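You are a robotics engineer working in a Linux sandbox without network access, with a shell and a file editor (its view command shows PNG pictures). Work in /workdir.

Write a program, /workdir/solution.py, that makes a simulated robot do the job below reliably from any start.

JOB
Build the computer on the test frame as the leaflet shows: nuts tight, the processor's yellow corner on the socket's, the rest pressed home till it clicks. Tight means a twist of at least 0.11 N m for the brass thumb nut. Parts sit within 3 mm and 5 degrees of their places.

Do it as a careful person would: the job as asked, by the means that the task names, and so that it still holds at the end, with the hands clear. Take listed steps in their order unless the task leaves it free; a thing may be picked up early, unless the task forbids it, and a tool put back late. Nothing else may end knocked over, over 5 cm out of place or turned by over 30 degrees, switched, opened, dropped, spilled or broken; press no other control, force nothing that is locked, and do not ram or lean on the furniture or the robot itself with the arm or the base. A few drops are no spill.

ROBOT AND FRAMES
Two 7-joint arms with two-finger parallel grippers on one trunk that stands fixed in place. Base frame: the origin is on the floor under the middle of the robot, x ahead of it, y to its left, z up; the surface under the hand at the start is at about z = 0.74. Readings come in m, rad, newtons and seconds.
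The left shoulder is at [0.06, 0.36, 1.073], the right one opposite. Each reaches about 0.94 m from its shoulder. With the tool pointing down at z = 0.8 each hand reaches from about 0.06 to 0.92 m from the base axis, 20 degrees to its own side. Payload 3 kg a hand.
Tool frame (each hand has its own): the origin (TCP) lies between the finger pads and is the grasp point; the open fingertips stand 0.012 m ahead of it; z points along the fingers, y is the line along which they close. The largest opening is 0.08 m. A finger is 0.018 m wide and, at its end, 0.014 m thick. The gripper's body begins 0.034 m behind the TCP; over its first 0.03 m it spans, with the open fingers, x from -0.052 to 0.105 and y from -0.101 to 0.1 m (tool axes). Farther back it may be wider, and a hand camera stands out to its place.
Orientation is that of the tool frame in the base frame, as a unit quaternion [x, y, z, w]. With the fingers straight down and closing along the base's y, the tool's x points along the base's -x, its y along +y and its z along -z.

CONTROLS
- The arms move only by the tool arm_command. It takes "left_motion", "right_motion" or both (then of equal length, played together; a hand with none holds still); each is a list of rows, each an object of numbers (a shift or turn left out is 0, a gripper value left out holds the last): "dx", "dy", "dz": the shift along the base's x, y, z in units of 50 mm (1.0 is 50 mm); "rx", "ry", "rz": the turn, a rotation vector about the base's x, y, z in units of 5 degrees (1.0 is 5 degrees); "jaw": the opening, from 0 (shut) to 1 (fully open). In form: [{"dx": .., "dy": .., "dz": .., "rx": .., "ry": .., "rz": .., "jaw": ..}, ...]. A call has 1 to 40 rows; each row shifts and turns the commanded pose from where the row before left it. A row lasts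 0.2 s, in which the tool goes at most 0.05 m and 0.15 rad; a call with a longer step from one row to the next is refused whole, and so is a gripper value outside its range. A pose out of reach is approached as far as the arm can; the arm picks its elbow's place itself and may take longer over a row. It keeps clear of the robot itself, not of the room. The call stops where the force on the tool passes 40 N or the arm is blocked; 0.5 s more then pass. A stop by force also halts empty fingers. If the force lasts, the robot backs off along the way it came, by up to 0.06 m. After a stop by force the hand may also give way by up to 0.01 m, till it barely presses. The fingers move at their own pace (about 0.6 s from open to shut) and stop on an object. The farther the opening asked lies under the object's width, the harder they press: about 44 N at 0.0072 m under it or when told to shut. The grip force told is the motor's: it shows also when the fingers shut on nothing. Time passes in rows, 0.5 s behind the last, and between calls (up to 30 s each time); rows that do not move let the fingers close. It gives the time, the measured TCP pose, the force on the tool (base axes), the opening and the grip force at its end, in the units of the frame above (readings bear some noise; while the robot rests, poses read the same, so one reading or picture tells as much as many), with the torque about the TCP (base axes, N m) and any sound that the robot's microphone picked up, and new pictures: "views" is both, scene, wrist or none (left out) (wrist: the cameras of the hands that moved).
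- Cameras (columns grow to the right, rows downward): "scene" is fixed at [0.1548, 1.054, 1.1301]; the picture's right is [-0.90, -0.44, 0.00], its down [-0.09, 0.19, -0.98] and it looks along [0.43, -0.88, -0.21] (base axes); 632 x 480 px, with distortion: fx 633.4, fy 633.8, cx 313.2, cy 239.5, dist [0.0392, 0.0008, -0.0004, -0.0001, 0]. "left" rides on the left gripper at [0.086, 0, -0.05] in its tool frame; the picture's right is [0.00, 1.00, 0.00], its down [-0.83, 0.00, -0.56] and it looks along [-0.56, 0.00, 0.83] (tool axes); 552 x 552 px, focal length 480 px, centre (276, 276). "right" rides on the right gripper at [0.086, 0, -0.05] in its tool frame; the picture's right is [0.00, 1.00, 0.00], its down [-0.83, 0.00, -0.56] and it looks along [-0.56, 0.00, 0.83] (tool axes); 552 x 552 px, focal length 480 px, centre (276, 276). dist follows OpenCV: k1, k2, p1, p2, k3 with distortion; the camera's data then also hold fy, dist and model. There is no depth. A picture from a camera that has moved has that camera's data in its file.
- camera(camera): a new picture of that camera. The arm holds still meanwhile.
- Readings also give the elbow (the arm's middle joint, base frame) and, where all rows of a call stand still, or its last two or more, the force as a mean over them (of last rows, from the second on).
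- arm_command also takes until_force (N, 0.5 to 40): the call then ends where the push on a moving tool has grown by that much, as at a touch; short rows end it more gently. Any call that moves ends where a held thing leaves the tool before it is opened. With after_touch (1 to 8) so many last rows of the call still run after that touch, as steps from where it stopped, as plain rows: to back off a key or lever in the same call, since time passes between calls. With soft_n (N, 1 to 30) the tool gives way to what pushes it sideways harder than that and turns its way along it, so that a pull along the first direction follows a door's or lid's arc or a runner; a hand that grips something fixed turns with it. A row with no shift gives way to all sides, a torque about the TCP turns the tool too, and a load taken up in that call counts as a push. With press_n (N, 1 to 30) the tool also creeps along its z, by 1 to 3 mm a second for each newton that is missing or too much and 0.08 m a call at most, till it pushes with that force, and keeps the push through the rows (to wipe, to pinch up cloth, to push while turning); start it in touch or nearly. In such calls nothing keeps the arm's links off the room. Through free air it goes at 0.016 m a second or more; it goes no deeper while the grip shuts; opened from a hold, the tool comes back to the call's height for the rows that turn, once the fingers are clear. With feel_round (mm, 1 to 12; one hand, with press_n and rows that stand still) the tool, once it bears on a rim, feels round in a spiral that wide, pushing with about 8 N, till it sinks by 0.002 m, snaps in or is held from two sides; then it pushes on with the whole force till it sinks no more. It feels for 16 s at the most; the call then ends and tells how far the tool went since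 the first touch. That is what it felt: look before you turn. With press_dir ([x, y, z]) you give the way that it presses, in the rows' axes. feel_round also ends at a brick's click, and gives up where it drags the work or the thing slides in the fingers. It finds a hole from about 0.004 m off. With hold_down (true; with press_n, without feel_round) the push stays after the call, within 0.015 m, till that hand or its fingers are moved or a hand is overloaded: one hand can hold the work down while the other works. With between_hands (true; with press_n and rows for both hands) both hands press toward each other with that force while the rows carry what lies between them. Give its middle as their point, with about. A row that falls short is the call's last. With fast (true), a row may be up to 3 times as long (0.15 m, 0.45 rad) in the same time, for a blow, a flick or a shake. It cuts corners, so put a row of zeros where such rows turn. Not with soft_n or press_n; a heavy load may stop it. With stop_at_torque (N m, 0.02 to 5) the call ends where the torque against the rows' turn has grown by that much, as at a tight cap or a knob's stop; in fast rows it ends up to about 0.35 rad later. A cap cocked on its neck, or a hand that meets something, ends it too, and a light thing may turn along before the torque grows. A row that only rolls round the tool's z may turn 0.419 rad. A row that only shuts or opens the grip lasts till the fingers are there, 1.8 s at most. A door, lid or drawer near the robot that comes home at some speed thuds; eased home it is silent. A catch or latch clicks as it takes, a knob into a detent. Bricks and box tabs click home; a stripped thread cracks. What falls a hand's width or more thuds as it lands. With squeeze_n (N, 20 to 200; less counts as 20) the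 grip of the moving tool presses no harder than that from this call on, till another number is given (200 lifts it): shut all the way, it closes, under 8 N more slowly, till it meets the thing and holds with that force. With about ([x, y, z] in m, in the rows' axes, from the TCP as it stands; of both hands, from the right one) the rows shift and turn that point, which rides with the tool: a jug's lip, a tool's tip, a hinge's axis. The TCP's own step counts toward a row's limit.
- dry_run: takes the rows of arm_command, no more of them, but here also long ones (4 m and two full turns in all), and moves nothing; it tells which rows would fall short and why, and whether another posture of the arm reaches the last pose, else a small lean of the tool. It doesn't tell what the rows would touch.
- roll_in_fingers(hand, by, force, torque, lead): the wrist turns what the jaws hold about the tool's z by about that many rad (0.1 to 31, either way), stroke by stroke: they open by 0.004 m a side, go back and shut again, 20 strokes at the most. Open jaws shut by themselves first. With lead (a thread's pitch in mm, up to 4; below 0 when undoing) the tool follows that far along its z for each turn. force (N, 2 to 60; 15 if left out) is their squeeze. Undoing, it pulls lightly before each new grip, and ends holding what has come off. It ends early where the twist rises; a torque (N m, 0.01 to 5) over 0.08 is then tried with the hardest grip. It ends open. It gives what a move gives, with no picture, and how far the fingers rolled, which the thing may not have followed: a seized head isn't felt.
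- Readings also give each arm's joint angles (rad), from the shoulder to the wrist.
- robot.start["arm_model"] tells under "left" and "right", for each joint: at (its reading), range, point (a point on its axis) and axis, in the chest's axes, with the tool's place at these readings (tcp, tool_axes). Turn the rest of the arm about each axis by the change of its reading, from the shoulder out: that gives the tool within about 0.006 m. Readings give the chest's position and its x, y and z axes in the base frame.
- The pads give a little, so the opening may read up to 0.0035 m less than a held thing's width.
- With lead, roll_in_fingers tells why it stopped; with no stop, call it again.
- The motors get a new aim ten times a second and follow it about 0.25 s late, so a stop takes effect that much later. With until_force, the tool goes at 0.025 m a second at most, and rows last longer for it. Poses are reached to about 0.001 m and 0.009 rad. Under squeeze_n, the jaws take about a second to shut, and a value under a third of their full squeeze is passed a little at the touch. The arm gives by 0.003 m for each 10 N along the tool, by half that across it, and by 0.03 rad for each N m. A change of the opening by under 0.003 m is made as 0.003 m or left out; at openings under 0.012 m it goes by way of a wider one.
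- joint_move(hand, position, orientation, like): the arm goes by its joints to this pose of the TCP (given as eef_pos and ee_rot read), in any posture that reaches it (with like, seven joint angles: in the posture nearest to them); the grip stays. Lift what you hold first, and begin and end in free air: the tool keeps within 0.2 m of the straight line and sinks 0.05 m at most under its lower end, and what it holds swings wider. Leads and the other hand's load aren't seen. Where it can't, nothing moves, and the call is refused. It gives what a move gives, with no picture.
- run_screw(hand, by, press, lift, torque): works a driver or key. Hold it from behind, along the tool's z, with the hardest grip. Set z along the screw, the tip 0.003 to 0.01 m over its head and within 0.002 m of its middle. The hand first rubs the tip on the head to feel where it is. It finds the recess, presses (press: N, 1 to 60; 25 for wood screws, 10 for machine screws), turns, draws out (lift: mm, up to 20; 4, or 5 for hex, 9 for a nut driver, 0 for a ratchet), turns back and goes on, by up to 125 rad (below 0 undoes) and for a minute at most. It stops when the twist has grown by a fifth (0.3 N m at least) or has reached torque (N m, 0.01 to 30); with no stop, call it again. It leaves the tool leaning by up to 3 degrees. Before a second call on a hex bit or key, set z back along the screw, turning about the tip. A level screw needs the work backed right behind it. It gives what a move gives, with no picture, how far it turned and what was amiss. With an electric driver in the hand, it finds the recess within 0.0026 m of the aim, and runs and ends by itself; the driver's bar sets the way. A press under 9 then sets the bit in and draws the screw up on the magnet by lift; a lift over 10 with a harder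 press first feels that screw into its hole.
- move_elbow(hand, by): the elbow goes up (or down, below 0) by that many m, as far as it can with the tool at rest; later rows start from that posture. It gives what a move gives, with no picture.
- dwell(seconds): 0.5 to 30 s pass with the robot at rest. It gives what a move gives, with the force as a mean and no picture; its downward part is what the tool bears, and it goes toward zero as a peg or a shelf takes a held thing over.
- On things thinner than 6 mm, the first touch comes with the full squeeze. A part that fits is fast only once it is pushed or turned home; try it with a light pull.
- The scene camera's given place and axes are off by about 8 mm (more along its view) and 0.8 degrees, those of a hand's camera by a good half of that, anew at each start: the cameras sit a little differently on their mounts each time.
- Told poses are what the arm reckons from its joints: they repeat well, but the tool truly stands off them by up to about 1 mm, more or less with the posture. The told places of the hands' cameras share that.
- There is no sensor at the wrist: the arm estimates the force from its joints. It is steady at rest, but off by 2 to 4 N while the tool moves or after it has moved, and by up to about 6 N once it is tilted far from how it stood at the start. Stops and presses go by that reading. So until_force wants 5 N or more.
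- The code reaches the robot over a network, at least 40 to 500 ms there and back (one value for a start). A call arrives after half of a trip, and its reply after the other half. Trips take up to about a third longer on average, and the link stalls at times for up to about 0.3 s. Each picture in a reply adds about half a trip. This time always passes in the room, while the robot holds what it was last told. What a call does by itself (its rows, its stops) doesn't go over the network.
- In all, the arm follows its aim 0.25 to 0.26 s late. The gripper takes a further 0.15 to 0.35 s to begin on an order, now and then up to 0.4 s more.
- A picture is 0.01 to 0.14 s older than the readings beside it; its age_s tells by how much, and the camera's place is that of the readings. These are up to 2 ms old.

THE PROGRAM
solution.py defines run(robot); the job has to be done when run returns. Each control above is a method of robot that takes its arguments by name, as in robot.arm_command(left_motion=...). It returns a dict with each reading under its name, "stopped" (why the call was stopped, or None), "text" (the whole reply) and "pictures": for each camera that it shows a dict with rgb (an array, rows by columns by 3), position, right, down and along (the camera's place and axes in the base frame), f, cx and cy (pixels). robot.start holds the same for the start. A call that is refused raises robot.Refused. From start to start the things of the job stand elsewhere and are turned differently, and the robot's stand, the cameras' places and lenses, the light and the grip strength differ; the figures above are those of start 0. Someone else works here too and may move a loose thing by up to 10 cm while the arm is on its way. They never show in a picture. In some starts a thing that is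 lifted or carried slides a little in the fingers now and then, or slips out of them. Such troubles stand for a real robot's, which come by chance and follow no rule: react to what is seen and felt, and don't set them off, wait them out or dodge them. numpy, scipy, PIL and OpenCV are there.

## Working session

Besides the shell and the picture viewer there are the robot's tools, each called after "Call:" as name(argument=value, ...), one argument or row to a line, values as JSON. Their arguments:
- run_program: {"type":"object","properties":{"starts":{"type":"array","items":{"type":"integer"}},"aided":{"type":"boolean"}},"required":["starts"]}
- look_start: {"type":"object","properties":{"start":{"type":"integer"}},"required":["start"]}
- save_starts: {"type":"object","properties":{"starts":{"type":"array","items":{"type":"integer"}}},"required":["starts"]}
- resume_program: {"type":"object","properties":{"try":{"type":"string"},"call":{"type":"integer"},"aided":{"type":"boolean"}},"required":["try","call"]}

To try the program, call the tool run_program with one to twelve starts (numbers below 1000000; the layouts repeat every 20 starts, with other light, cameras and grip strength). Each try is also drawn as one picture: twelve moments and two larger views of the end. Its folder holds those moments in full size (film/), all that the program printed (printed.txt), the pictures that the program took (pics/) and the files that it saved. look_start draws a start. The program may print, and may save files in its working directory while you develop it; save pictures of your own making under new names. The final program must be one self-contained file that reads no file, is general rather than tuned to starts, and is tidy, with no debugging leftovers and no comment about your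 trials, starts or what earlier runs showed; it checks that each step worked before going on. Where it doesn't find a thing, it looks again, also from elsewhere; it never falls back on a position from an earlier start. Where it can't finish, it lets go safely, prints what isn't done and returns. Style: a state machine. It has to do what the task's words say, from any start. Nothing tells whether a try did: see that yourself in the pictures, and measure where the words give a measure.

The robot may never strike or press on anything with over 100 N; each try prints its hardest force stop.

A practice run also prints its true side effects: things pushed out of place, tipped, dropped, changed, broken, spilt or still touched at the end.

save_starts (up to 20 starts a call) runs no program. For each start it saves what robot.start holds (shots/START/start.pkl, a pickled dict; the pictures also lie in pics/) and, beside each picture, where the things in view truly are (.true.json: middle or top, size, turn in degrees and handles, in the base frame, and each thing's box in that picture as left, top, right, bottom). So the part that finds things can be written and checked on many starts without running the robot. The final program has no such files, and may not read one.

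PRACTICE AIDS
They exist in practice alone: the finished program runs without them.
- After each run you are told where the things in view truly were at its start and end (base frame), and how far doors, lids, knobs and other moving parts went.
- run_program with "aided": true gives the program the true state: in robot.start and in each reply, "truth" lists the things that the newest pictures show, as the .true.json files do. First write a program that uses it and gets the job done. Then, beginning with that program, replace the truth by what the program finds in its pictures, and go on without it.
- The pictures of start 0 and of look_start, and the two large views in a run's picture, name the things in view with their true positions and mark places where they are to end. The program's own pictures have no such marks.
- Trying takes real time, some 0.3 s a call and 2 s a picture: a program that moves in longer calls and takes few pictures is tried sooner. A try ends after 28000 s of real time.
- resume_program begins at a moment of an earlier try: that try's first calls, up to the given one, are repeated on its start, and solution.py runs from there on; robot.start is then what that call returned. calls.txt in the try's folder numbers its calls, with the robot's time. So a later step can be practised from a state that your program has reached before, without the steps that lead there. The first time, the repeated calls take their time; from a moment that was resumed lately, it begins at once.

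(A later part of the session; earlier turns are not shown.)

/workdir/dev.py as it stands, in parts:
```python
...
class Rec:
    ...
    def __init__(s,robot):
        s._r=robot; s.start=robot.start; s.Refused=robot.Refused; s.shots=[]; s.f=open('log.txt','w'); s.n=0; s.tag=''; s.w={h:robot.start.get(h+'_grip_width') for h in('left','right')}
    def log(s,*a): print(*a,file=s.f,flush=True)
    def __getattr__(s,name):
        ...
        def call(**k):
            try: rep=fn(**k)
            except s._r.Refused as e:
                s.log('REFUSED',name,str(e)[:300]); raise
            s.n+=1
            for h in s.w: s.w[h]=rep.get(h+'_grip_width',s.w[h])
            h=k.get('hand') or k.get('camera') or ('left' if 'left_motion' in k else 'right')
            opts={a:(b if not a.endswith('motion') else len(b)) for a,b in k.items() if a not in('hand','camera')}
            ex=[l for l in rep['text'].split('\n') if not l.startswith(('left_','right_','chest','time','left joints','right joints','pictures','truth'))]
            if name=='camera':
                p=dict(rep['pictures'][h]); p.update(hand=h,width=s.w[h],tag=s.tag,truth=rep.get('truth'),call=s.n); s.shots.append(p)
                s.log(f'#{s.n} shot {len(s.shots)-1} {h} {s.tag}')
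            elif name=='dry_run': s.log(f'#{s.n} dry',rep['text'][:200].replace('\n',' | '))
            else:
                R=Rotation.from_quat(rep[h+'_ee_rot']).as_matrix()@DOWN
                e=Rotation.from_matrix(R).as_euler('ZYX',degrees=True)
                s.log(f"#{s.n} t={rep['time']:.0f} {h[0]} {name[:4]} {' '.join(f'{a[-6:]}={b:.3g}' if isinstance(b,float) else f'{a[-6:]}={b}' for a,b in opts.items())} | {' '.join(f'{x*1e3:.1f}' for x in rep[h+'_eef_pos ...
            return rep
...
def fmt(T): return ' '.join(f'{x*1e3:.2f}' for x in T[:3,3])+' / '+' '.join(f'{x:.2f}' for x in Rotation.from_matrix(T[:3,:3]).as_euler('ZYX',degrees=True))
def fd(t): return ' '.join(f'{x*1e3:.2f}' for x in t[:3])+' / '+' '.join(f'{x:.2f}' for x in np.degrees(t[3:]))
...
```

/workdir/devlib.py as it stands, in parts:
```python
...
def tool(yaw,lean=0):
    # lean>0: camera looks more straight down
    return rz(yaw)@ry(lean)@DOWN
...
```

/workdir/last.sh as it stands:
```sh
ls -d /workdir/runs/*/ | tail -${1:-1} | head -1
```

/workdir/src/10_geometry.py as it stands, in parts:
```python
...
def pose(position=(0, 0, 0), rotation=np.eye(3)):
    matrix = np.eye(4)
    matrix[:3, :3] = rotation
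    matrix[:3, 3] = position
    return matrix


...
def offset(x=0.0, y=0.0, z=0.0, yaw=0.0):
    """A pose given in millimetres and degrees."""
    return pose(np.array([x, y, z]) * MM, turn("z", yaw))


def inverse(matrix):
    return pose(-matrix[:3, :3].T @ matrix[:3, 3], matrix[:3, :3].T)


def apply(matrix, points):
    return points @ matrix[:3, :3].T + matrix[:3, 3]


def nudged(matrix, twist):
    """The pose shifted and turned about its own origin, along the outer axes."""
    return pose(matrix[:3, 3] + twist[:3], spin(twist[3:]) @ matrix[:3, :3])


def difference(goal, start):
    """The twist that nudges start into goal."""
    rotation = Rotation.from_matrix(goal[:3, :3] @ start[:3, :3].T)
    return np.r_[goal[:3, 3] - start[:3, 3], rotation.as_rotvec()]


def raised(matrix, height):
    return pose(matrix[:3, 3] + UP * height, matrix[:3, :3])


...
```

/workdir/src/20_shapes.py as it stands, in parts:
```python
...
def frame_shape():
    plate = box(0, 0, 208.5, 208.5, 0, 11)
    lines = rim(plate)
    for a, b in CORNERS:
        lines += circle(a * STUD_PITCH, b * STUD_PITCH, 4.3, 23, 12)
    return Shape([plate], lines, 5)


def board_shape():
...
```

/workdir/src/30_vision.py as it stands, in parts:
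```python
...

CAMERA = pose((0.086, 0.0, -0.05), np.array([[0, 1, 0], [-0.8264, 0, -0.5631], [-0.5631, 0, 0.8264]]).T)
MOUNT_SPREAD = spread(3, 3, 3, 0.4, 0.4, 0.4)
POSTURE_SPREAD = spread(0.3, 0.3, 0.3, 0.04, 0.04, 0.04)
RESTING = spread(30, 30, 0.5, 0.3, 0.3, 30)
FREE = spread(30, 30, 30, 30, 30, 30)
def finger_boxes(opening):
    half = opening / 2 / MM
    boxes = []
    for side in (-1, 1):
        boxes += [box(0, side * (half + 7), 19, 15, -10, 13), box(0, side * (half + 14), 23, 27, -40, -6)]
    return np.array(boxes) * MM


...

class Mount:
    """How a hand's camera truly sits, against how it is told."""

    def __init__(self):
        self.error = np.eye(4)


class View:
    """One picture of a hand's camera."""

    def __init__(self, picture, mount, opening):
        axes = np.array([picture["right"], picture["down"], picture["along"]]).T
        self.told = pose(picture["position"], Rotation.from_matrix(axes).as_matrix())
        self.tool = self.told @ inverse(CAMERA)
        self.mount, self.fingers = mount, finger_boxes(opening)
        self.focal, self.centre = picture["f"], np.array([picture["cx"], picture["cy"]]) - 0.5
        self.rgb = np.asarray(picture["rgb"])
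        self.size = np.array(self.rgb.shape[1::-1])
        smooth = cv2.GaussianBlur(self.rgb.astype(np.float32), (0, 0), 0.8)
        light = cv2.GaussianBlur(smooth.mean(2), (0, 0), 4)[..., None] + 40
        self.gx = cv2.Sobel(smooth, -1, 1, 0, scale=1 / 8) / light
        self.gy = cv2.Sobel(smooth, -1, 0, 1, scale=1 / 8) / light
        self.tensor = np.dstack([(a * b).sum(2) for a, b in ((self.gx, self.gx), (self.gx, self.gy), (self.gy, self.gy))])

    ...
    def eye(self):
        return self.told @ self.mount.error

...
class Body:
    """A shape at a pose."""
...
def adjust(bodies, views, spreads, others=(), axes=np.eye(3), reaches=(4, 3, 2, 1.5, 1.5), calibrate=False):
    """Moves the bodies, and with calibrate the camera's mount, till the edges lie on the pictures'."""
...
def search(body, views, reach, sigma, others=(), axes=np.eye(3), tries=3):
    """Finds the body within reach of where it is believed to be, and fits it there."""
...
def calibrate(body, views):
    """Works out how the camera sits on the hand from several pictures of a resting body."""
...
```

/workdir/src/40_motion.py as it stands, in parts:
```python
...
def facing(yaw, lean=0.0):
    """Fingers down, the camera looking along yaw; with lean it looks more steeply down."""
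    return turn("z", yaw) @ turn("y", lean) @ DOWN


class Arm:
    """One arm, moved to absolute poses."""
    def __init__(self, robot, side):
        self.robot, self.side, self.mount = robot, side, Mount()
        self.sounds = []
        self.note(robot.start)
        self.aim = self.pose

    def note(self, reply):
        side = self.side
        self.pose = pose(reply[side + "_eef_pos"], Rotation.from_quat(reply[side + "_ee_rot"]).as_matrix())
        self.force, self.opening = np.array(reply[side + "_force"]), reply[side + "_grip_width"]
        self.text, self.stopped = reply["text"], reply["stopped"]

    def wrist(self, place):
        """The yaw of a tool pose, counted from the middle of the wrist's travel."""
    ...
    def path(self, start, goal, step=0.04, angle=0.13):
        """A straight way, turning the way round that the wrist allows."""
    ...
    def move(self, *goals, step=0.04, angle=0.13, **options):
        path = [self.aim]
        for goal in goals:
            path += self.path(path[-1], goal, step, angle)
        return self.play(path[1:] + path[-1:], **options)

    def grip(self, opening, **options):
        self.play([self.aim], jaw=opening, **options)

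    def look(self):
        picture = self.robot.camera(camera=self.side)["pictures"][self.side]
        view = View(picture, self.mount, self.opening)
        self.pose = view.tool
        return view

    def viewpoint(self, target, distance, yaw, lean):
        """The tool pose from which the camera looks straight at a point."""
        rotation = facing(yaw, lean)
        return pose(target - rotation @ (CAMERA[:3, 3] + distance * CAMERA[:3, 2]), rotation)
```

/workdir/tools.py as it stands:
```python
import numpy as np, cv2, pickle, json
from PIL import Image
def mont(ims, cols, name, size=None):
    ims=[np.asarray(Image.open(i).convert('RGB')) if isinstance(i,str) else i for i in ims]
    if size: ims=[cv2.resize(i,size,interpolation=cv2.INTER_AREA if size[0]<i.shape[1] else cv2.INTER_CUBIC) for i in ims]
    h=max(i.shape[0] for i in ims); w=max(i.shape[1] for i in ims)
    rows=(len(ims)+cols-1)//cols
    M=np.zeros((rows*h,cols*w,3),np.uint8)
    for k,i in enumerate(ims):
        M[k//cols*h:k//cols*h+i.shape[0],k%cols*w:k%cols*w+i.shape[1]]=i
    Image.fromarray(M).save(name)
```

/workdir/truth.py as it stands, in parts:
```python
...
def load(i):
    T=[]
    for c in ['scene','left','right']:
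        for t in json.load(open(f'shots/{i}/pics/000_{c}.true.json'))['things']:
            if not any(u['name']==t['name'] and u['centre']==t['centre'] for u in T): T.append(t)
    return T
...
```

```bash
cd /workdir && grep -v ' shot ' $(./last.sh)log.txt | cut -c1-190 | tail -n +10
```

```text
True 5.22 3.41 -1.49 / 0.18 -0.35 -0.02 410.46 281.81 755.19 / -80.71 0.18 -0.16 0.676844780258545
#17 t=28 l arm_ motion=10 | 471.9 -21.7 920.1 ypr 4.0 33.8 0.0 F [1.1, -0.7, -0.3] T [0.19, 0.15, -0.12] w 80.0/0
frame 430.75 -24.10 740.41 / -85.50 0.02 0.15 0.4634966632884425
#19 t=29 l arm_ motion=6 | 358.0 -29.2 921.3 ypr 4.1 0.0 -0.1 F [0.1, 0.4, -0.3] T [0.14, 0.06, -0.07] w 80.0/0
frame 430.79 -23.81 739.01 / -85.50 -0.13 -0.04 0.5348773212295687
#21 t=33 l arm_ motion=14 | 432.8 -66.2 919.4 ypr -86.0 34.2 0.0 F [0.9, -0.4, -0.8] T [-0.02, 0.13, -0.08] w 80.0/0
frame 430.59 -25.07 740.28 / -85.54 0.15 0.02 0.47267694549068345
#23 t=35 l arm_ motion=6 | 425.1 47.7 920.4 ypr -86.0 0.0 -0.2 F [1.1, -0.6, 0.7] T [0.09, 0.06, -0.02] w 80.0/0
frame 430.82 -24.95 740.25 / -85.57 -0.04 0.04 0.5614735894707275
frame 430.75 -24.25 740.03 / -85.51 0.13 0.12 0.4901632667606903
#25 t=39 l arm_ motion=15 | 509.1 60.8 829.9 ypr 4.0 -0.0 0.1 F [0.3, -0.7, 0.3] T [-0.03, 0.07, 0.01] w 80.0/0
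#27 t=40 l arm_ motion=5 | 486.4 58.7 828.9 ypr 3.8 -19.9 0.0 F [0.3, -1.1, 0.7] T [0.17, 0.06, -0.02] w 80.0/0
#29 t=44 l arm_ motion=15 | 500.8 75.6 829.6 ypr -86.0 -20.2 0.1 F [-0.5, -0.2, 0.2] T [0.27, -0.09, -0.01] w 80.0/0
#31 t=47 l arm_ motion=9 | 503.9 21.6 818.7 ypr -86.1 30.1 -0.0 F [0.5, -0.5, 0.3] T [0.06, 0.15, -0.11] w 80.0/0
#33 t=51 l arm_ motion=17 | 383.7 278.9 917.9 ypr 9.0 10.1 -0.0 F [0.4, -0.9, -0.6] T [0.18, 0.04, -0.23] w 80.0/0
board 410.43 281.87 755.09 / -80.76 0.23 -0.20 0.7053978435174597
#35 t=52 l arm_ motion=4 | 398.7 355.7 843.6 ypr 9.3 0.4 0.2 F [0.7, -0.9, 0.2] T [0.17, 0.13, 0.07] w 44.9/0
#36 t=54 l arm_ motion=5 | 399.0 355.4 783.8 ypr 9.3 0.4 0.2 F [-0.7, -0.4, -1.3] T [0.17, -0.01, -0.05] w 44.9/0
#37 t=55 l arm_ motion=1 | 398.9 355.3 783.9 ypr 9.3 0.5 0.0 F [-0.4, -0.3, 2.6] T [0.01, 0.44, -0.05] w 23.8/26
inhand -73.36 0.64 28.86 / -89.90 -0.03 179.75 0.3749824432480338
#39 t=57 l arm_ motion=4 | 398.3 356.0 833.6 ypr 9.3 0.5 0.4 F [0.3, 0.1, -2.9] T [0.15, 0.17, -0.17] w 23.8/26
#40 t=60 l arm_ motion=12 | 424.7 50.0 831.2 ypr 4.8 0.2 0.4 F [-0.2, -0.3, -3.7] T [0.17, 0.13, -0.14] w 23.8/26
#41 t=61 l arm_ motion=4 | 424.9 50.5 809.3 ypr 4.8 0.2 0.4 F [0.0, -1.3, -2.7] T [0.29, 0.1, 0.03] w 23.8/26
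inhand -73.30 0.65 28.78 / -90.12 0.33 -179.98 0.5271402496039048
#43 t=65 r arm_ motion=14 | 430.6 -162.2 923.7 ypr 89.8 -15.1 0.0 F [0.2, -0.3, 0.6] T [0.1, 0.02, 0.19] w 80.0/0
by right -1.90 1.22 40.23 / 0.61 -0.02 0.06 by left -1.99 0.76 40.32 / 0.45 0.31 -0.73
#45 t=66 l arm_ motion=2 | 424.8 50.2 809.6 ypr 4.4 -0.5 -0.0 F [0.0, -0.8, -3.5] T [0.15, 0.04, -0.13] w 23.8/26
by right -2.31 0.93 40.31 / 0.11 -0.02 0.72 by left -1.57 0.70 41.01 / 0.11 -0.09 -0.13
#48 t=67 l arm_ motion=2 _force=8 | 424.8 50.2 807.8 ypr 4.4 -0.3 -0.0 F [0.1, -0.9, -3.6] T [0.15, 0.11, -0.03] w 23.8/26
#49 t=68 l arm_ motion=2 _force=8 | 425.0 50.3 806.7 ypr 4.4 0.1 -0.1 F [-0.5, 0.2, 2.4] T [0.28, -0.05, 0.16] w 23.8/26
#50 t=69 l arm_ motion=2 _force=8 | 424.7 50.4 806.8 ypr 4.4 0.0 0.0 F [0.0, 0.0, -1.1] T [-0.13, 0.28, -0.04] w 23.8/26 stopped in row 2 (left hand): the force on the tool changed by as muc
by right -2.47 0.16 37.24 / 0.16 -0.04 -0.26 by left -1.55 -0.06 38.10 / 0.05 -0.11 -0.56
#53 t=71 l arm_ motion=1 | 424.9 50.2 806.8 ypr 4.4 0.0 0.0 F [0.6, -1.1, -0.4] T [0.15, 0.11, 0.08] w 44.9/0
#54 t=72 l arm_ motion=3 | 425.0 50.2 867.0 ypr 4.4 -0.1 -0.0 F [0.3, -0.7, -0.3] T [0.14, 0.17, -0.08] w 44.9/0
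by right -4.40 2.81 98.95 / 0.42 -0.22 -0.48 by left -1.60 -0.47 98.18 / -0.01 -0.12 -0.34
#56 t=75 r arm_ motion=14 | 419.9 -420.5 1000.5 ypr -0.2 -0.1 0.2 F [-0.2, -0.5, -0.3] T [0.15, -0.05, 0.07] w 80.0/0
#57 t=77 l arm_ motion=4 | 404.0 -24.6 927.0 ypr -0.1 10.1 -0.0 F [-0.5, -0.5, -0.7] T [0.15, 0.03, -0.13] w 80.0/0
board 430.87 -23.25 762.08 / -85.41 0.14 0.48 430.75 -24.25 740.03 / -85.51 0.13 0.12 0.265034767327401
```

```bash
cd /workdir && python3 - <<'EOF'
from dev import *
S=pickle.load(open('runs/007_start10/shots.pkl','rb'))
vp=lambda *a: Arm.viewpoint(None,*a)
B=np.array([.409,.281,.7543]); F=np.array([.429,-.025,.74])
G=[vp(B+[dx,dy,0],d,yaw,lean) for dx,dy,yaw,lean,d in [(0,0,0,30,.28),(0,.06,0,0,.25),(0,-.06,0,0,.25),(0,0,60,10,.22),(0,0,-50,10,.22),(0,0,-110,15,.25),(0,0,0,0,.17)]]
G+=[vp(F,d,yaw,lean) for yaw,lean,d in [(4,34,0.27),(4,0,0.28),(-86,34,0.27),(-86,0,0.28)]]
Fp=offset(430.75,-24.25,740.03,-85.51)
G+=[vp(apply(Fp,np.array([a*77,b*77,25])*MM),0.14,yaw,lean) for a,b,yaw,lean in [(-1,1,4,0),(-1,1,4,-20),(-1,1,-86,-20),(-1,1,-86,30)]]
G+=[vp(np.array([.41046,.28181,.75519]),.25,9,10)]
for g,s in zip(G,S): print(fd(difference(View(s,Mount(),.08).tool,g)))
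EOF
grep -v ' shot ' runs/007_start10/log.txt | cut -c1-190 | head -9; head -c 900 runs/007_start10/calls.txt
```

```text
1.04 0.49 -0.25 / -0.21 0.14 -0.11
1.06 0.89 -0.53 / -0.15 0.02 -0.12
0.42 -0.02 -0.79 / -0.06 0.06 -0.18
1.27 0.75 -0.13 / -0.08 0.13 0.18
1.71 1.39 -0.29 / -0.01 0.27 0.09
2.14 1.89 -0.11 / -0.04 0.11 0.08
1.66 0.71 -0.87 / -0.15 0.19 0.23
1.85 0.63 0.04 / -0.01 -0.18 0.08
1.35 1.08 -0.12 / -0.10 0.14 0.11
2.03 1.33 -0.80 / 0.25 0.12 0.03
2.46 1.54 -0.72 / 0.13 0.25 0.05
1.51 2.14 -0.86 / 0.18 0.17 0.02
1.34 1.62 -0.25 / 0.02 0.22 -0.16
1.57 2.08 0.43 / -0.06 -0.07 0.12
0.83 2.00 0.45 / 0.23 0.12 -0.03
0.70 1.27 -1.05 / 0.05 0.20 0.04
#1 t=2 r arm_ motion=9 | 419.6 -419.9 1000.6 ypr 0.0 -0.1 0.0 F [0.1, 0.0, -0.4] T [0.15, -0.07, 0.11] w 80.0/0
#2 t=4 l arm_ motion=6 | 419.7 250.0 999.8 ypr 0.0 -0.1 0.0 F [0.7, -0.2, 0.5] T [0.02, 0.18, -0.16] w 80.0/0
#3 t=6 l arm_ motion=6 | 437.7 281.5 946.4 ypr -0.3 30.0 -0.3 F [0.8, 0.6, -0.4] T [0.02, 0.09, -0.08] w 80.0/0
#5 t=8 l arm_ motion=6 | 354.4 341.5 910.0 ypr -0.2 -0.1 -0.2 F [0.1, -0.1, -0.3] T [0.12, 0.0, -0.18] w 80.0/0
#7 t=10 l arm_ motion=5 | 353.8 220.8 910.0 ypr -0.2 -0.1 -0.1 F [-1.0, -0.8, -0.1] T [0.06, 0.04, -0.14] w 80.0/0
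#9 t=12 l arm_ motion=10 | 401.7 269.3 890.5 ypr 60.1 10.1 -0.0 F [0.2, -0.8, 0.4] T [0.12, 0.0, 0.05] w 80.0/0
#11 t=16 l arm_ motion=16 | 400.1 293.0 890.2 ypr -50.0 10.2 -0.2 F [0.6, 0.1, 0.5] T [0.03, -0.03, -0.12] w 80.0/0
#13 t=19 l arm_ motion=10 | 414.1 294.1 919.5 ypr -110.0 14.9 0.0 F [0.9, -0.9, 0.1] T [0.09, 0.03, -0.2] w 80.0/0
#15 t=23 l arm_ motion=16 | 400.0 281.5 843.8 ypr 0.2 0.1 -0.2 F [-0.2, 0.3, -0.1] T [0.06, -0.05, -0.03] w 80.0/0
1 2.4 s arm_command
2 4.1 s arm_command
3 5.9 s arm_command
4 5.9 s camera
5 8.0 s arm_command
6 8.0 s camera
7 9.7 s arm_command
8 9.7 s camera
9 12.3 s arm_command
10 12.4 s camera
11 16.2 s arm_command
12 16.2 s camera
13 18.9 s arm_command
14 18.9 s camera
15 22.7 s arm_command
16 22.8 s camera
17 27.5 s arm_command
18 27.5 s camera
19 29.4 s arm_command
20 29.4 s camera
21 32.9 s arm_command
22 32.9 s camera
23 34.8 s arm_command
24 34.8 s camera
25 38.6 s arm_command
26 38.7 s camera
27 40.3 s arm_command
28 40.4 s camera
29 44.0 s arm_command
30 44.0 s camera
31 46.6 s arm_command
32 46.6 s camera
33 50.7 s arm_command
34 50.7 s camera
35 52.2 s arm_command
36 53.8 s arm_command
37 55.4 s arm_command
38 55.5 s camera
39 57.0 s arm_command
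40 60.0 s arm_command
41 61.3 s arm_command
42 61.4 s camera
43 64.8 s arm_command
44 64.9 s camera
45 66.0 s arm_command
46 66.1 s camera
47 66
```

```bash
cd /workdir && python3 - <<'EOF'
from dev import *
import pickle
S=pickle.load(open('runs/007_start10/shots.pkl','rb'))
st=pickle.load(open('shots/10/start.pkl','rb')); print(st['left_eef_pos'],st['left_ee_rot'])
for dec in (2,3,8):
  class Fake:
    start=dict(st,text='',stopped=None)
    def __init__(s): s.c=pose(st['left_eef_pos'],Rotation.from_quat(st['left_ee_rot']).as_matrix())
    def arm_command(s,left_motion):
        for r in left_motion:
            v=np.round([r[k] for k in("dx", "dy", "dz", "rx", "ry", "rz")],dec); s.c=nudged(s.c,np.r_[v[:3]*.05,np.radians(v[3:]*5)])
        return s.start
  f=Fake(); L=Arm(f,'left'); vp=L.viewpoint
  L.move(pose((0.42,0.25,1.0),facing(0)))
  B=np.array([.409,.281,.7543]); F=np.array([.429,-.025,.74])
  G=[vp(B+[dx,dy,0],d,yaw,lean) for dx,dy,yaw,lean,d in [(0,0,0,30,.28),(0,.06,0,0,.25),(0,-.06,0,0,.25),(0,0,60,10,.22),(0,0,-50,10,.22),(0,0,-110,15,.25),(0,0,0,0,.17)]]
  G+=[vp(F,d,yaw,lean) for yaw,lean,d in [(4,34,0.27),(4,0,0.28),(-86,34,0.27),(-86,0,0.28)]]
  E=[]
  for g,s in zip(G,S): L.move(g); E.append(difference(View(s,Mount(),.08).tool,f.c)[:3]*1e3)
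  print(dec,np.round(E,1).tolist())
print(fmt(G[0]),fmt(View(S[0],Mount(),.08).tool))
EOF
```

```text
[0.589, 0.3136, 0.9829] [0.0, 1.0, 0.0, 0.0]
2 [[2.2, 0.4, -0.9], [1.3, 0.8, -0.0], [0.6, -0.1, -0.3], [-0.4, -1.3, -1.8], [-2.1, 0.3, -2.0], [-1.6, 1.4, 0.2], [-1.1, 3.6, -0.5], [-1.2, 2.0, -0.4], [-2.6, 2.0, 0.4], [1.0, 4.3, -1.2], [1.0, 5.4, -0.2]]
3 [[0.9, 0.4, -0.2], [1.0, 0.8, -0.5], [0.4, -0.1, -0.8], [1.1, 0.5, -0.1], [1.7, 1.4, -0.3], [2.2, 2.0, -0.3], [2.0, 1.2, -1.0], [2.3, 0.9, -0.0], [1.9, 1.4, -0.2], [2.2, 1.8, -1.2], [2.7, 1.9, -1.2]]
8 [[1.0, 0.5, -0.2], [1.1, 0.9, -0.5], [0.4, -0.0, -0.8], [1.3, 0.7, -0.1], [1.7, 1.4, -0.3], [2.1, 1.9, -0.1], [1.7, 0.7, -0.9], [1.9, 0.6, 0.0], [1.3, 1.1, -0.1], [2.0, 1.3, -0.8], [2.5, 1.5, -0.7]]
437.63 281.00 947.22 / 180.00 -30.00 180.00 438.67 281.49 946.98 / 179.77 -30.14 -179.76
```

```bash
cd /workdir && python3 - <<'EOF'
from dev import *
import pickle,re
S=pickle.load(open('runs/007_start10/shots.pkl','rb'))
rd={}
for l in open('runs/007_start10/log.txt'):
    m=re.match(r'#(\d+) t=\d+ l arm_.*\| (\S+) (\S+) (\S+) ypr',l)
    if m: rd[int(m[1])]=np.array([float(m[i]) for i in(2,3,4)])*1e-3
vp=lambda *a: Arm.viewpoint(None,*a)
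B=np.array([.409,.281,.7543]); F=np.array([.429,-.025,.74])
G=[vp(B+[dx,dy,0],d,yaw,lean) for dx,dy,yaw,lean,d in [(0,0,0,30,.28),(0,.06,0,0,.25),(0,-.06,0,0,.25),(0,0,60,10,.22),(0,0,-50,10,.22),(0,0,-110,15,.25),(0,0,0,0,.17)]]
G+=[vp(F,d,yaw,lean) for yaw,lean,d in [(4,34,0.27),(4,0,0.28),(-86,34,0.27),(-86,0,0.28)]]
Fp=offset(430.75,-24.25,740.03,-85.51)
G+=[vp(apply(Fp,np.array([a*77,b*77,25])*MM),0.14,yaw,lean) for a,b,yaw,lean in [(-1,1,4,0),(-1,1,4,-20),(-1,1,-86,-20),(-1,1,-86,30)]]
G+=[vp(np.array([.41046,.28181,.75519]),.25,9,10)]
for g,s in zip(G,S):
    T=View(s,Mount(),.08).tool; p=rd[s['call']-1]
    print(np.round(T[:3,:3].T@(T[:3,3]-p)*1e3,2), np.round((p-g[:3,3])*1e3,2))
st=pickle.load(open('shots/10/start.pkl','rb'))
print(st['pictures']['left']['position'],st['left_eef_pos'])
EOF
```

```text
[-0.55 -0.01 -0.98] [ 0.07  0.5  -0.82]
[-0.88  0.39 -0.37] [ 0.18  0.5  -0.9 ]
[-0.85  0.18 -0.11] [-0.42 -0.2  -0.9 ]
[-0.62 -1.2  -0.17] [-0.09  0.79 -0.18]
[-0.48  1.31 -0.29] [ 0.37  0.95 -0.48]
[0.84 1.05 0.08] [ 0.87  1.47 -0.24]
[-0.94  0.2  -0.12] [ 0.73  0.5  -0.99]
[-0.55  0.2  -0.85] [ 0.94  0.37 -0.36]
[-0.87  0.22  0.02] [ 0.49  0.8  -0.09]
[0.55 1.2  0.06] [ 0.87  0.76 -1.06]
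[ 0.24  1.38 -0.28] [ 1.1   1.21 -0.99]
[-1.07  0.31  0.03] [ 0.47  1.76 -0.83]
[-0.73  0.32  0.2 ] [ 0.61  1.26 -0.31]
[ 0.58  1.21 -0.26] [0.41 1.36 0.39]
[-0.03  1.13 -0.13] [-0.31  2.02  0.36]
[-1.02 -0.17 -0.15] [-0.34  1.27 -1.02]
[0.504  0.3138 1.0329] [0.589, 0.3136, 0.9829]
```

```bash
cd /workdir && cat > fc.py <<'EOF'
from dev import *
import pickle,re
def load(run):
    S=pickle.load(open(f'runs/{run}/shots.pkl','rb')); rd={}
    for l in open(f'runs/{run}/log.txt'):
        m=re.match(r'#(\d+) t=\d+ (\w) arm_.*\| (\S+) (\S+) (\S+) ypr (\S+) (\S+) (\S+)',l)
        if m: rd[int(m[1]),m[2]]=pose(np.array([float(m[i]) for i in(3,4,5)])*1e-3,Rotation.from_euler('ZYX',[float(m[i]) for i in(6,7,8)],degrees=True).as_matrix()@DOWN)
    for s in S: s['read']=rd[max(k for k in rd if k[0]<s['call'] and k[1]==s['hand'][0])]
    return S
S=load('007_start10'); S6=load('006_start10')
for s in S[:16:2]+[s for s in S if s['hand']=='right'][:1]: print(s['hand'],fd(difference(View(s,Mount(),.08).tool,s['read'])))
for mode in (0,1):
    m=Mount(); V=[View(s,m,.08) for s in S[:16]]
    if mode:
        for v,s in zip(V,S): d=s['read'][:3,3]-v.tool[:3,3]; v.told[:3,3]+=d; v.tool[:3,3]+=d
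    B=Body(board_shape(),offset(409,281,754.3,-81)); F=Body(frame_shape(),offset(429,-25,740,-86))
    calibrate(B,V[:7]+V[15:]); print(fd(difference(m.error,np.eye(4))),fmt(B.pose),B.support)
    sl=adjust([B],V[:7]+V[15:],[FREE],calibrate=True); print(' slack',fd(sl.std(0)))
    for v in V[7:11]:
        f=Body(F.shape,F.pose); search(f,[v],(4,4,0,0,0,1),RESTING); print('  ',fmt(f.pose))
EOF
python3 fc.py
```

```text
left 0.97 -0.01 0.58 / 0.05 0.14 0.04
left 0.85 0.18 0.11 / 0.04 0.16 0.02
left 1.34 0.44 0.20 / -0.03 -0.00 0.05
left 0.93 0.21 0.12 / 0.05 0.09 0.03
left 0.85 0.28 -0.02 / 0.00 0.15 0.01
left 1.36 0.33 0.27 / 0.15 0.05 0.05
left 0.73 0.37 0.06 / 0.03 0.12 0.04
left 1.14 -0.01 0.09 / 0.13 0.12 0.07
right 0.66 -0.15 -0.01 / -0.02 0.08 0.20
5.23 3.43 -1.50 / 0.19 -0.36 -0.02 410.46 281.82 755.19 / -80.72 0.18 -0.16 0.6800783961802207
 slack 0.15 0.12 0.13 / 0.01 0.01 0.02
   430.74 -24.10 740.43 / -85.50 0.02 0.15
   430.79 -23.81 739.01 / -85.50 -0.13 -0.04
   430.43 -23.99 740.38 / -85.54 0.27 0.12
   430.81 -24.94 740.25 / -85.56 -0.03 0.03
5.21 3.21 -1.21 / 0.24 -0.36 -0.10 409.07 281.59 754.58 / -80.63 0.20 -0.14 0.6608895432435793
 slack 0.12 0.11 0.05 / 0.01 0.01 0.02
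   429.63 -24.87 740.35 / -85.50 -0.06 0.16
   429.59 -24.14 739.15 / -85.45 -0.10 -0.04
   429.17 -25.03 739.96 / -85.44 -0.03 0.06
   429.36 -24.92 740.12 / -85.56 -0.02 0.03
```

```bash
cd /workdir && python3 - <<'EOF'
s=open('src/30_vision.py').read()
a=s.index('class Mount:'); b=s.index('        self.focal')
s=s[:a]+'''class Mount:
    """How a hand's camera sits on the tool: as told, and how far that is off."""

    def __init__(self, picture, tool):
        axes = np.array([picture["right"], picture["down"], picture["along"]]).T
        self.told = inverse(tool) @ pose(picture["position"], Rotation.from_matrix(axes).as_matrix())
        self.error = np.eye(4)


class View:
    """One picture of a hand's camera."""

    def __init__(self, picture, tool, mount, opening):
        self.tool, self.told = tool, tool @ mount.told
        self.mount, self.fingers = mount, finger_boxes(opening)
'''+s[b:]
s=s.replace('CAMERA = pose((0.086, 0.0, -0.05), np.array([[0, 1, 0], [-0.8264, 0, -0.5631], [-0.5631, 0, 0.8264]]).T)\n','')
open('src/30_vision.py','w').write(s)
s=open('src/40_motion.py').read()
s=s.replace('''        self.robot, self.side, self.mount = robot, side, Mount()
        self.sounds = []
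        self.note(robot.start)
        self.aim = self.pose
''','''        self.robot, self.side = robot, side
        self.note(robot.start)
        self.aim, self.mount = self.pose, Mount(robot.start["pictures"][side], self.pose)
''')
s=s.replace('''reply["text"], reply["stopped"]
''','''reply["text"], reply["stopped"]
        self.picture = reply["pictures"].get(side)
''')
s=s.replace('''            self.aim = self.pose
        return True
''','''            self.aim = self.pose
        self.aim = pose((self.aim[:3, 3] + self.pose[:3, 3]) / 2, self.aim[:3, :3])
        return True
''')
a=s.index('    def look(self):')
s=s[:a]+'''    def look(self, *goals, **options):
        """A picture, taken after moving through the goals."""
        if goals:
            self.move(*goals, **options)
        self.note(self.robot.arm_command(**{self.side + "_motion": [{}]}, views="wrist"))
        return View(self.picture, self.pose, self.mount, self.opening)

    def viewpoint(self, target, distance, yaw, lean):
        """The tool pose from which the camera looks straight at a point."""
        rotation, camera = facing(yaw, lean), self.mount.told
        return pose(target - rotation @ (camera[:3, 3] + distance * camera[:3, 2]), rotation)
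'''
open('src/40_motion.py','w').write(s)
s=open('dev.py').read()
s=s.replace("""            if name=='camera':
                p=dict(rep['pictures'][h]); p.update(hand=h,width=s.w[h],tag=s.tag,truth=rep.get('truth'),call=s.n); s.shots.append(p)
""","""            if 'truth' in rep: s.truth=rep['truth']
            if name=='camera': s.log(f'#{s.n} camera {h}')
            elif k.get('views')=='wrist':
                p=dict(rep['pictures'][h]); p.update(hand=h,width=s.w[h],tag=s.tag,truth=rep.get('truth'),call=s.n,tool=pose(rep[h+'_eef_pos'],Rotation.from_quat(rep[h+'_ee_rot']).as_matrix())); s.shots.append(p)
""")
s=s.replace("h=k.get('hand') or k.get('camera') or ('left' if 'left_motion' in k else 'right')","h=k.get('hand') or k.get('camera') or ('left' if 'left_motion' in k else 'right' if 'right_motion' in k else s.h); s.h=h")
s=s.replace("s.tag='';","s.tag=''; s.h='left';")
s=s.replace("""            ex=[l for""","""            ex=[l[:260] for""")
s+='''
def views_of(S,mount): return [View(s,s['tool'],mount,s['width']) for s in S]
def shots(run): return pickle.load(open(glob.glob(f'/workdir/runs/{run:03d}_*')[0]+'/shots.pkl','rb'))
'''
open('dev.py','w').write(s)
EOF
python3 - <<'EOF'
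import sys; sys.path.insert(0,'/workdir')
from dev import *
for i in range(0,20,3):
    st=pickle.load(open(f'/workdir/shots/{i}/start.pkl','rb'))
    for h in('left','right'):
        m=Mount(st['pictures'][h],pose(st[h+'_eef_pos'],Rotation.from_quat(st[h+'_ee_rot']).as_matrix())); print(i,h,fmt(m.told),st['pictures'][h]['f'])
EOF
cat > solution.py <<'EOF'
import sys; sys.path.insert(0,'/workdir')
from dev import *
def fine(arm,goal,pts,tol=0.4e-3,tries=6):
    for i in range(tries):
        e=apply(goal,pts)-apply(arm.pose,pts); m=np.linalg.norm(e[:,:2],axis=1).max()
        arm.robot.log('   fine',fd(difference(goal,arm.pose)),round(m*1e3,2))
        if m<tol: return
        arm.move(goal)
@main
def run(r):
    L,R=Arm(r,'left'),Arm(r,'right')
    B=Body(board_shape(),offset(409,281,754.3,-81)); F=Body(frame_shape(),offset(429,-25,740,-86))
    R.move(pose((0.42,-0.42,1.0),facing(0)))
    vs=[]; r.tag='cal'
    for dx,dy,yaw,lean,d in [(0,0,0,30,.28),(0,.06,0,0,.25),(0,-.06,0,0,.25),(0,0,60,10,.22),(0,0,-50,10,.22),(0,0,-110,15,.25),(0,0,0,0,.17)]:
        vs.append(L.look(L.viewpoint(B.pose[:3,3]+[dx,dy,0],d,yaw,lean)))
    r.log(calibrate(B,vs),fd(difference(L.mount.error,np.eye(4))),fmt(B.pose),B.support)
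    pickle.dump(L.mount,open('/workdir/tmp/L10.pkl','wb'))
    vs=[]; r.tag='frame'; L.move(raised(L.aim,0.08))
    for yaw,lean,d in [(4,34,0.27),(4,0,0.28)]:
        vs.append(L.look(L.viewpoint(F.pose[:3,3],d,yaw,lean)))
        f=Body(F.shape,F.pose); search(f,vs[-1:],(5,5,0,0,0,2),RESTING); r.log('frame',fmt(f.pose),f.support)
    search(F,vs,(5,5,0,0,0,2),RESTING); r.log('frame',fmt(F.pose),F.support)
    r.tag='pick'
    v=L.look(L.viewpoint(B.pose[:3,3],0.25,9,10)); search(B,[v],(3,3,0,0,0,1),RESTING); r.log('board',fmt(B.pose),B.support)
    G=pose(np.array([-73.3,0,29])*MM,facing(90))
    g=B.pose@G
    L.move(raised(g,0.06),jaw=0.045); L.move(g,step=0.015); L.grip(0); v=L.look()
    search(B,[v],(2,2,0,0,0,1),FREE); r.log('inhand',fmt(inverse(B.pose)@v.tool),B.support); H=inverse(v.tool)@B.pose
    L.move(raised(L.aim,0.05),step=0.02)
    T=F.pose@offset(z=BOARD_SEAT)
    L.move(raised(T,0.04)@inverse(H),step=0.03); v=L.look(raised(T,0.018)@inverse(H),step=0.01); B.pose=v.tool@H
    search(B,[v],(2,2,0,0,0,1),FREE); adjust([B],[v],[FREE]); r.log('inhand',fmt(inverse(B.pose)@v.tool),B.support); H=inverse(v.tool)@B.pose
    holes=apply(H,np.array([[a*77,b*77,0] for a,b in CORNERS])*MM)
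    fine(L,raised(T,0.018)@inverse(H),holes)
    for i in range(11):
        if not L.move(raised(T,0.016-0.002*i)@inverse(H),until_force=8): break
        r.log('   rel',fmt(inverse(T)@L.pose@H))
    L.look()
    L.grip(0.045); L.move(raised(L.aim,0.06))
    v=L.look(L.viewpoint(T[:3,3],0.25,0,10),jaw=0.08); B.pose=T; search(B,[v],(3,3,2,0,0,1),FREE); r.log('board',fmt(B.pose),fmt(F.pose),B.support)
EOF
```

```text
0 left 86.50 -1.10 -50.40 / 89.88 -0.07 -34.27 480.0
0 right 86.20 -0.36 -50.10 / 89.98 -0.12 -34.27 480.0
3 left 85.90 0.83 -50.30 / 90.00 -0.05 -34.19 480.0
3 right 85.90 0.47 -50.27 / 90.02 -0.06 -34.16 480.0
6 left 86.00 1.40 -49.90 / 89.99 0.05 -34.15 480.0
6 right 86.50 0.40 -50.00 / 89.96 0.03 -34.16 480.0
9 left 86.10 0.90 -50.60 / 89.93 -0.01 -34.16 480.0
9 right 86.50 0.20 -50.10 / 89.89 0.00 -34.11 480.0
12 left 84.90 -0.50 -50.27 / 90.13 0.01 -34.14 480.0
12 right 85.80 -0.10 -49.84 / 90.05 -0.01 -34.16 480.0
15 left 85.30 -0.90 -50.30 / 90.05 0.01 -34.19 480.0
15 right 85.90 0.03 -49.73 / 89.97 0.04 -34.15 480.0
18 left 85.50 1.27 -50.00 / 89.96 -0.05 -34.21 480.0
18 right 85.90 0.60 -49.60 / 89.91 0.00 -34.24 480.0
```

Call:
run_program(
  starts=[10],
)

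```text
start 10: the program ran to its end; ended at 66 s after 47 calls; force stops 0; side effects: none; picture: runs/008_start10/film.png
truly, at the start (base frame, m): test frame middle [0.429, -0.025, 0.758], turned -86.0 degrees; mainboard middle [0.409, 0.281, 0.77], turned -81.0 degrees; processor middle [0.355, -0.324, 0.755], turned -88.0 degrees; brass thumb nut middle [0.523, 0.391, 0.752], turned -81.0 degrees; brass thumb nut middle [0.532, 0.337, 0.752], turned -81.0 degrees; brass thumb nut middle [0.541, 0.282, 0.752], turned -81.0 degrees; brass thumb nut middle [0.549, 0.228, 0.752], turned -81.0 degrees; processor heat sink middle [0.359, -0.399, 0.762], turned -88.0 degrees; processor fan middle [0.449, -0.397, 0.751], turned -88.0 degrees; copper chipset cooler middle [0.518, -0.224, 0.752], turned -88.0 degrees; yellow power module middle [0.419, -0.294, 0.75], turned 101.0 degrees; red memory module middle [0.388, -0.218, 0.761], turned -88.0 degrees; red memory module middle [0.389, -0.258, 0.761], turned -88.0 degrees; purple graphics card middle [0.55, -0.354, 0.78], turned -88.0 degrees; black mainboard tray middle [0.436, 0.306, 0.746], turned -81.0 degrees; computer leaflet middle [0.723, 0.019, 0.873], turned -86.0 degrees
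truly, at the end (base frame, m): test frame middle [0.429, -0.025, 0.758], turned -86.0 degrees; mainboard middle [0.429, -0.025, 0.781], turned -86.0 degrees; processor middle [0.355, -0.324, 0.755], turned -88.0 degrees; brass thumb nut middle [0.532, 0.337, 0.752], turned -81.0 degrees; brass thumb nut middle [0.541, 0.282, 0.752], turned -81.0 degrees; brass thumb nut middle [0.549, 0.228, 0.752], turned -81.0 degrees; processor heat sink middle [0.359, -0.399, 0.762], turned -88.0 degrees; processor fan middle [0.449, -0.397, 0.751], turned -88.0 degrees; copper chipset cooler middle [0.518, -0.224, 0.752], turned -88.0 degrees; yellow power module middle [0.419, -0.294, 0.75], turned 101.0 degrees; red memory module middle [0.388, -0.218, 0.761], turned -88.0 degrees; red memory module middle [0.389, -0.258, 0.761], turned -88.0 degrees; purple graphics card middle [0.55, -0.354, 0.78], turned -88.0 degrees; beige component tray middle [0.446, -0.312, 0.749], turned -88.0 degrees; computer leaflet middle [0.723, 0.019, 0.873], turned -86.0 degrees; black mainboard tray middle [0.436, 0.306, 0.746], turned -81.0 degrees
```

```bash
cd /workdir && grep -v ' shot ' $(./last.sh)log.txt | cut -c1-150 | tail -n +9
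```

```text
True 5.05 2.11 -1.67 / 0.09 -0.43 -0.03 409.47 281.45 754.52 / -80.77 0.13 -0.08 0.6778868914940306
#16 t=29 l arm_ motion=3 | 397.2 280.9 925.7 ypr -0.0 0.1 -0.2 F [0.0, 0.3, -0.1] T [0.12, 0.13, -0.16] w 80.0/0
#17 t=32 l arm_ motion=9 | 470.5 -22.5 920.7 ypr 3.8 34.1 0.2 F [0.9, -0.7, -1.2] T [0.13, 0.15, -0.13] w 80.0/0
frame 429.55 -24.16 739.65 / -85.51 0.14 0.12 0.5393142851004283
#19 t=34 l arm_ motion=6 | 356.8 -30.0 922.9 ypr 3.7 0.0 -0.3 F [1.5, -0.4, -0.2] T [0.09, 0.25, -0.2] w 80.0/0
frame 427.33 -24.92 739.62 / -85.46 0.29 0.50 0.48024559409012046
frame 429.82 -24.85 739.41 / -85.54 -0.04 0.13 0.45741847466621305
#21 t=38 l arm_ motion=9 | 382.2 277.2 918.4 ypr 9.1 9.9 -0.2 F [-0.2, -0.5, -1.3] T [0.15, -0.13, -0.1] w 80.0/0
board 409.42 280.99 754.27 / -80.77 0.09 -0.04 0.6939000168264102
#23 t=40 l arm_ motion=4 | 397.7 353.2 842.8 ypr 9.3 0.1 0.0 F [1.1, -0.3, 0.0] T [-0.02, 0.12, -0.01] w 44.9/0
#24 t=41 l arm_ motion=5 | 397.4 352.9 783.2 ypr 9.3 0.0 0.0 F [-0.2, 0.3, 0.6] T [-0.03, 0.08, -0.01] w 44.9/0
#25 t=42 l arm_ motion=1 | 397.3 352.9 783.2 ypr 9.3 0.0 0.0 F [0.5, 0.0, 0.6] T [0.08, -0.04, -0.06] w 23.8/26
inhand -73.38 -0.97 28.98 / -89.88 0.55 179.88 0.38504905750193347
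#27 t=45 l arm_ motion=4 | 397.4 352.5 834.3 ypr 9.3 0.1 0.2 F [0.4, -0.5, -3.5] T [0.14, 0.02, -0.24] w 23.8/26
#28 t=48 l arm_ motion=12 | 422.6 48.2 831.1 ypr 4.5 -0.8 0.1 F [0.7, -0.7, -3.2] T [0.2, 0.26, -0.15] w 23.8/26
#29 t=49 l arm_ motion=4 | 423.1 48.5 810.3 ypr 4.5 -0.9 0.1 F [-0.4, -0.4, -3.4] T [0.11, 0.13, -0.01] w 23.8/26
inhand -73.32 -0.96 28.83 / -90.06 0.76 -180.00 0.530082115774287
   fine -0.06 -0.30 -0.51 / -0.12 0.02 -0.07 0.53
#31 t=51 l arm_ motion=2 | 423.1 48.5 810.3 ypr 4.5 -0.8 0.1 F [-0.3, -0.6, -3.2] T [0.14, 0.15, 0.0] w 23.8/26
   fine -0.06 -0.30 -0.51 / -0.11 -0.10 -0.07 0.5
#32 t=52 l arm_ motion=2 | 423.0 48.0 809.5 ypr 4.5 -0.9 0.1 F [-0.5, -0.8, -3.5] T [0.19, 0.04, 0.03] w 23.8/26
   fine 0.04 0.20 0.29 / -0.12 0.02 -0.07 0.27
#33 t=53 l arm_ motion=2 _force=8 | 423.0 48.1 807.6 ypr 4.5 -0.8 0.1 F [-0.9, -0.8, -3.1] T [0.32, 0.03, 0.12] w 23.8/25
   rel 0.04 0.03 15.65 / 0.07 0.12 -0.09
#34 t=54 l arm_ motion=2 _force=8 | 422.9 48.2 805.7 ypr 4.5 -0.8 0.1 F [-1.1, -0.7, -3.3] T [0.23, 0.07, 0.16] w 23.8/26
   rel -0.07 -0.07 13.75 / 0.07 0.12 -0.09
#35 t=54 l arm_ motion=2 _force=8 | 423.4 48.4 803.5 ypr 4.5 -0.8 0.1 F [-0.7, -0.3, -3.4] T [0.22, 0.01, -0.08] w 23.8/26
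   rel -0.23 0.44 11.55 / 0.07 0.12 -0.09
#36 t=56 l arm_ motion=2 _force=8 | 423.5 48.4 801.6 ypr 4.5 -0.8 0.1 F [-0.5, 0.1, -3.3] T [0.12, -0.01, 0.0] w 23.8/26
   rel -0.22 0.54 9.65 / 0.07 0.12 -0.09
#37 t=56 l arm_ motion=2 _force=8 | 423.2 47.7 799.7 ypr 4.5 -0.9 0.1 F [0.4, 0.5, -3.0] T [0.17, 0.03, -0.08] w 23.8/26
   rel 0.45 0.24 7.76 / 0.07 0.12 0.03
#38 t=57 l arm_ motion=2 _force=8 | 423.0 47.5 798.1 ypr 4.5 -0.9 0.1 F [0.2, 0.0, -2.7] T [0.17, 0.04, -0.05] w 23.8/25
   rel 0.63 0.02 6.16 / 0.07 0.12 0.03
#39 t=58 l arm_ motion=2 _force=8 | 423.0 48.1 795.5 ypr 4.5 -0.8 -0.0 F [-0.2, -0.2, -2.4] T [0.39, 0.02, 0.04] w 23.8/26
   rel 0.09 -0.00 3.70 / 0.07 0.01 -0.09
#40 t=59 l arm_ motion=2 _force=8 | 423.2 48.0 794.5 ypr 4.5 -0.5 -0.0 F [0.9, -0.2, 0.8] T [0.09, 0.17, 0.07] w 23.8/26
   rel 0.20 0.02 2.67 / 0.07 0.02 -0.44
#41 t=60 l arm_ motion=2 _force=8 | 423.1 47.9 794.1 ypr 4.4 -0.7 -0.0 F [-0.6, 1.6, 6.7] T [-0.01, 0.25, -0.07] w 23.8/25
   rel 0.30 -0.12 2.29 / -0.04 0.01 -0.21
#42 t=61 l arm_ motion=2 _force=8 | 422.7 48.2 794.3 ypr 4.4 -0.8 -0.0 F [-0.3, 0.6, -0.3] T [-0.22, 0.15, -0.04] w 23.8/26 stopped in row 2 (left han
#44 t=63 l arm_ motion=1 | 423.3 47.9 794.2 ypr 4.5 -0.9 -0.0 F [0.3, 0.1, -0.4] T [0.11, 0.19, -0.11] w 44.9/0
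#45 t=64 l arm_ motion=3 | 422.9 47.9 854.2 ypr 4.5 -0.9 -0.0 F [0.3, -1.4, -0.4] T [0.18, 0.09, 0.04] w 44.9/0
#46 t=66 l arm_ motion=4 | 402.7 -25.3 927.3 ypr 0.0 10.3 0.0 F [-0.3, -0.3, -0.9] T [0.22, 0.13, -0.1] w 80.0/0
board 429.25 -25.02 765.19 / -85.52 0.23 -0.05 429.82 -24.85 739.41 / -85.54 -0.04 0.13 0.6110446157089007
```

```bash
cd /workdir && python3 -c "
from tools import *
S=pickle.load(open('runs/007_start10/shots.pkl','rb'))
mont([S[i]['rgb'][130:480,100:450] for i in (11,12,13,14)],4,'tmp/a.png')
"
```

```text
(no output)
```

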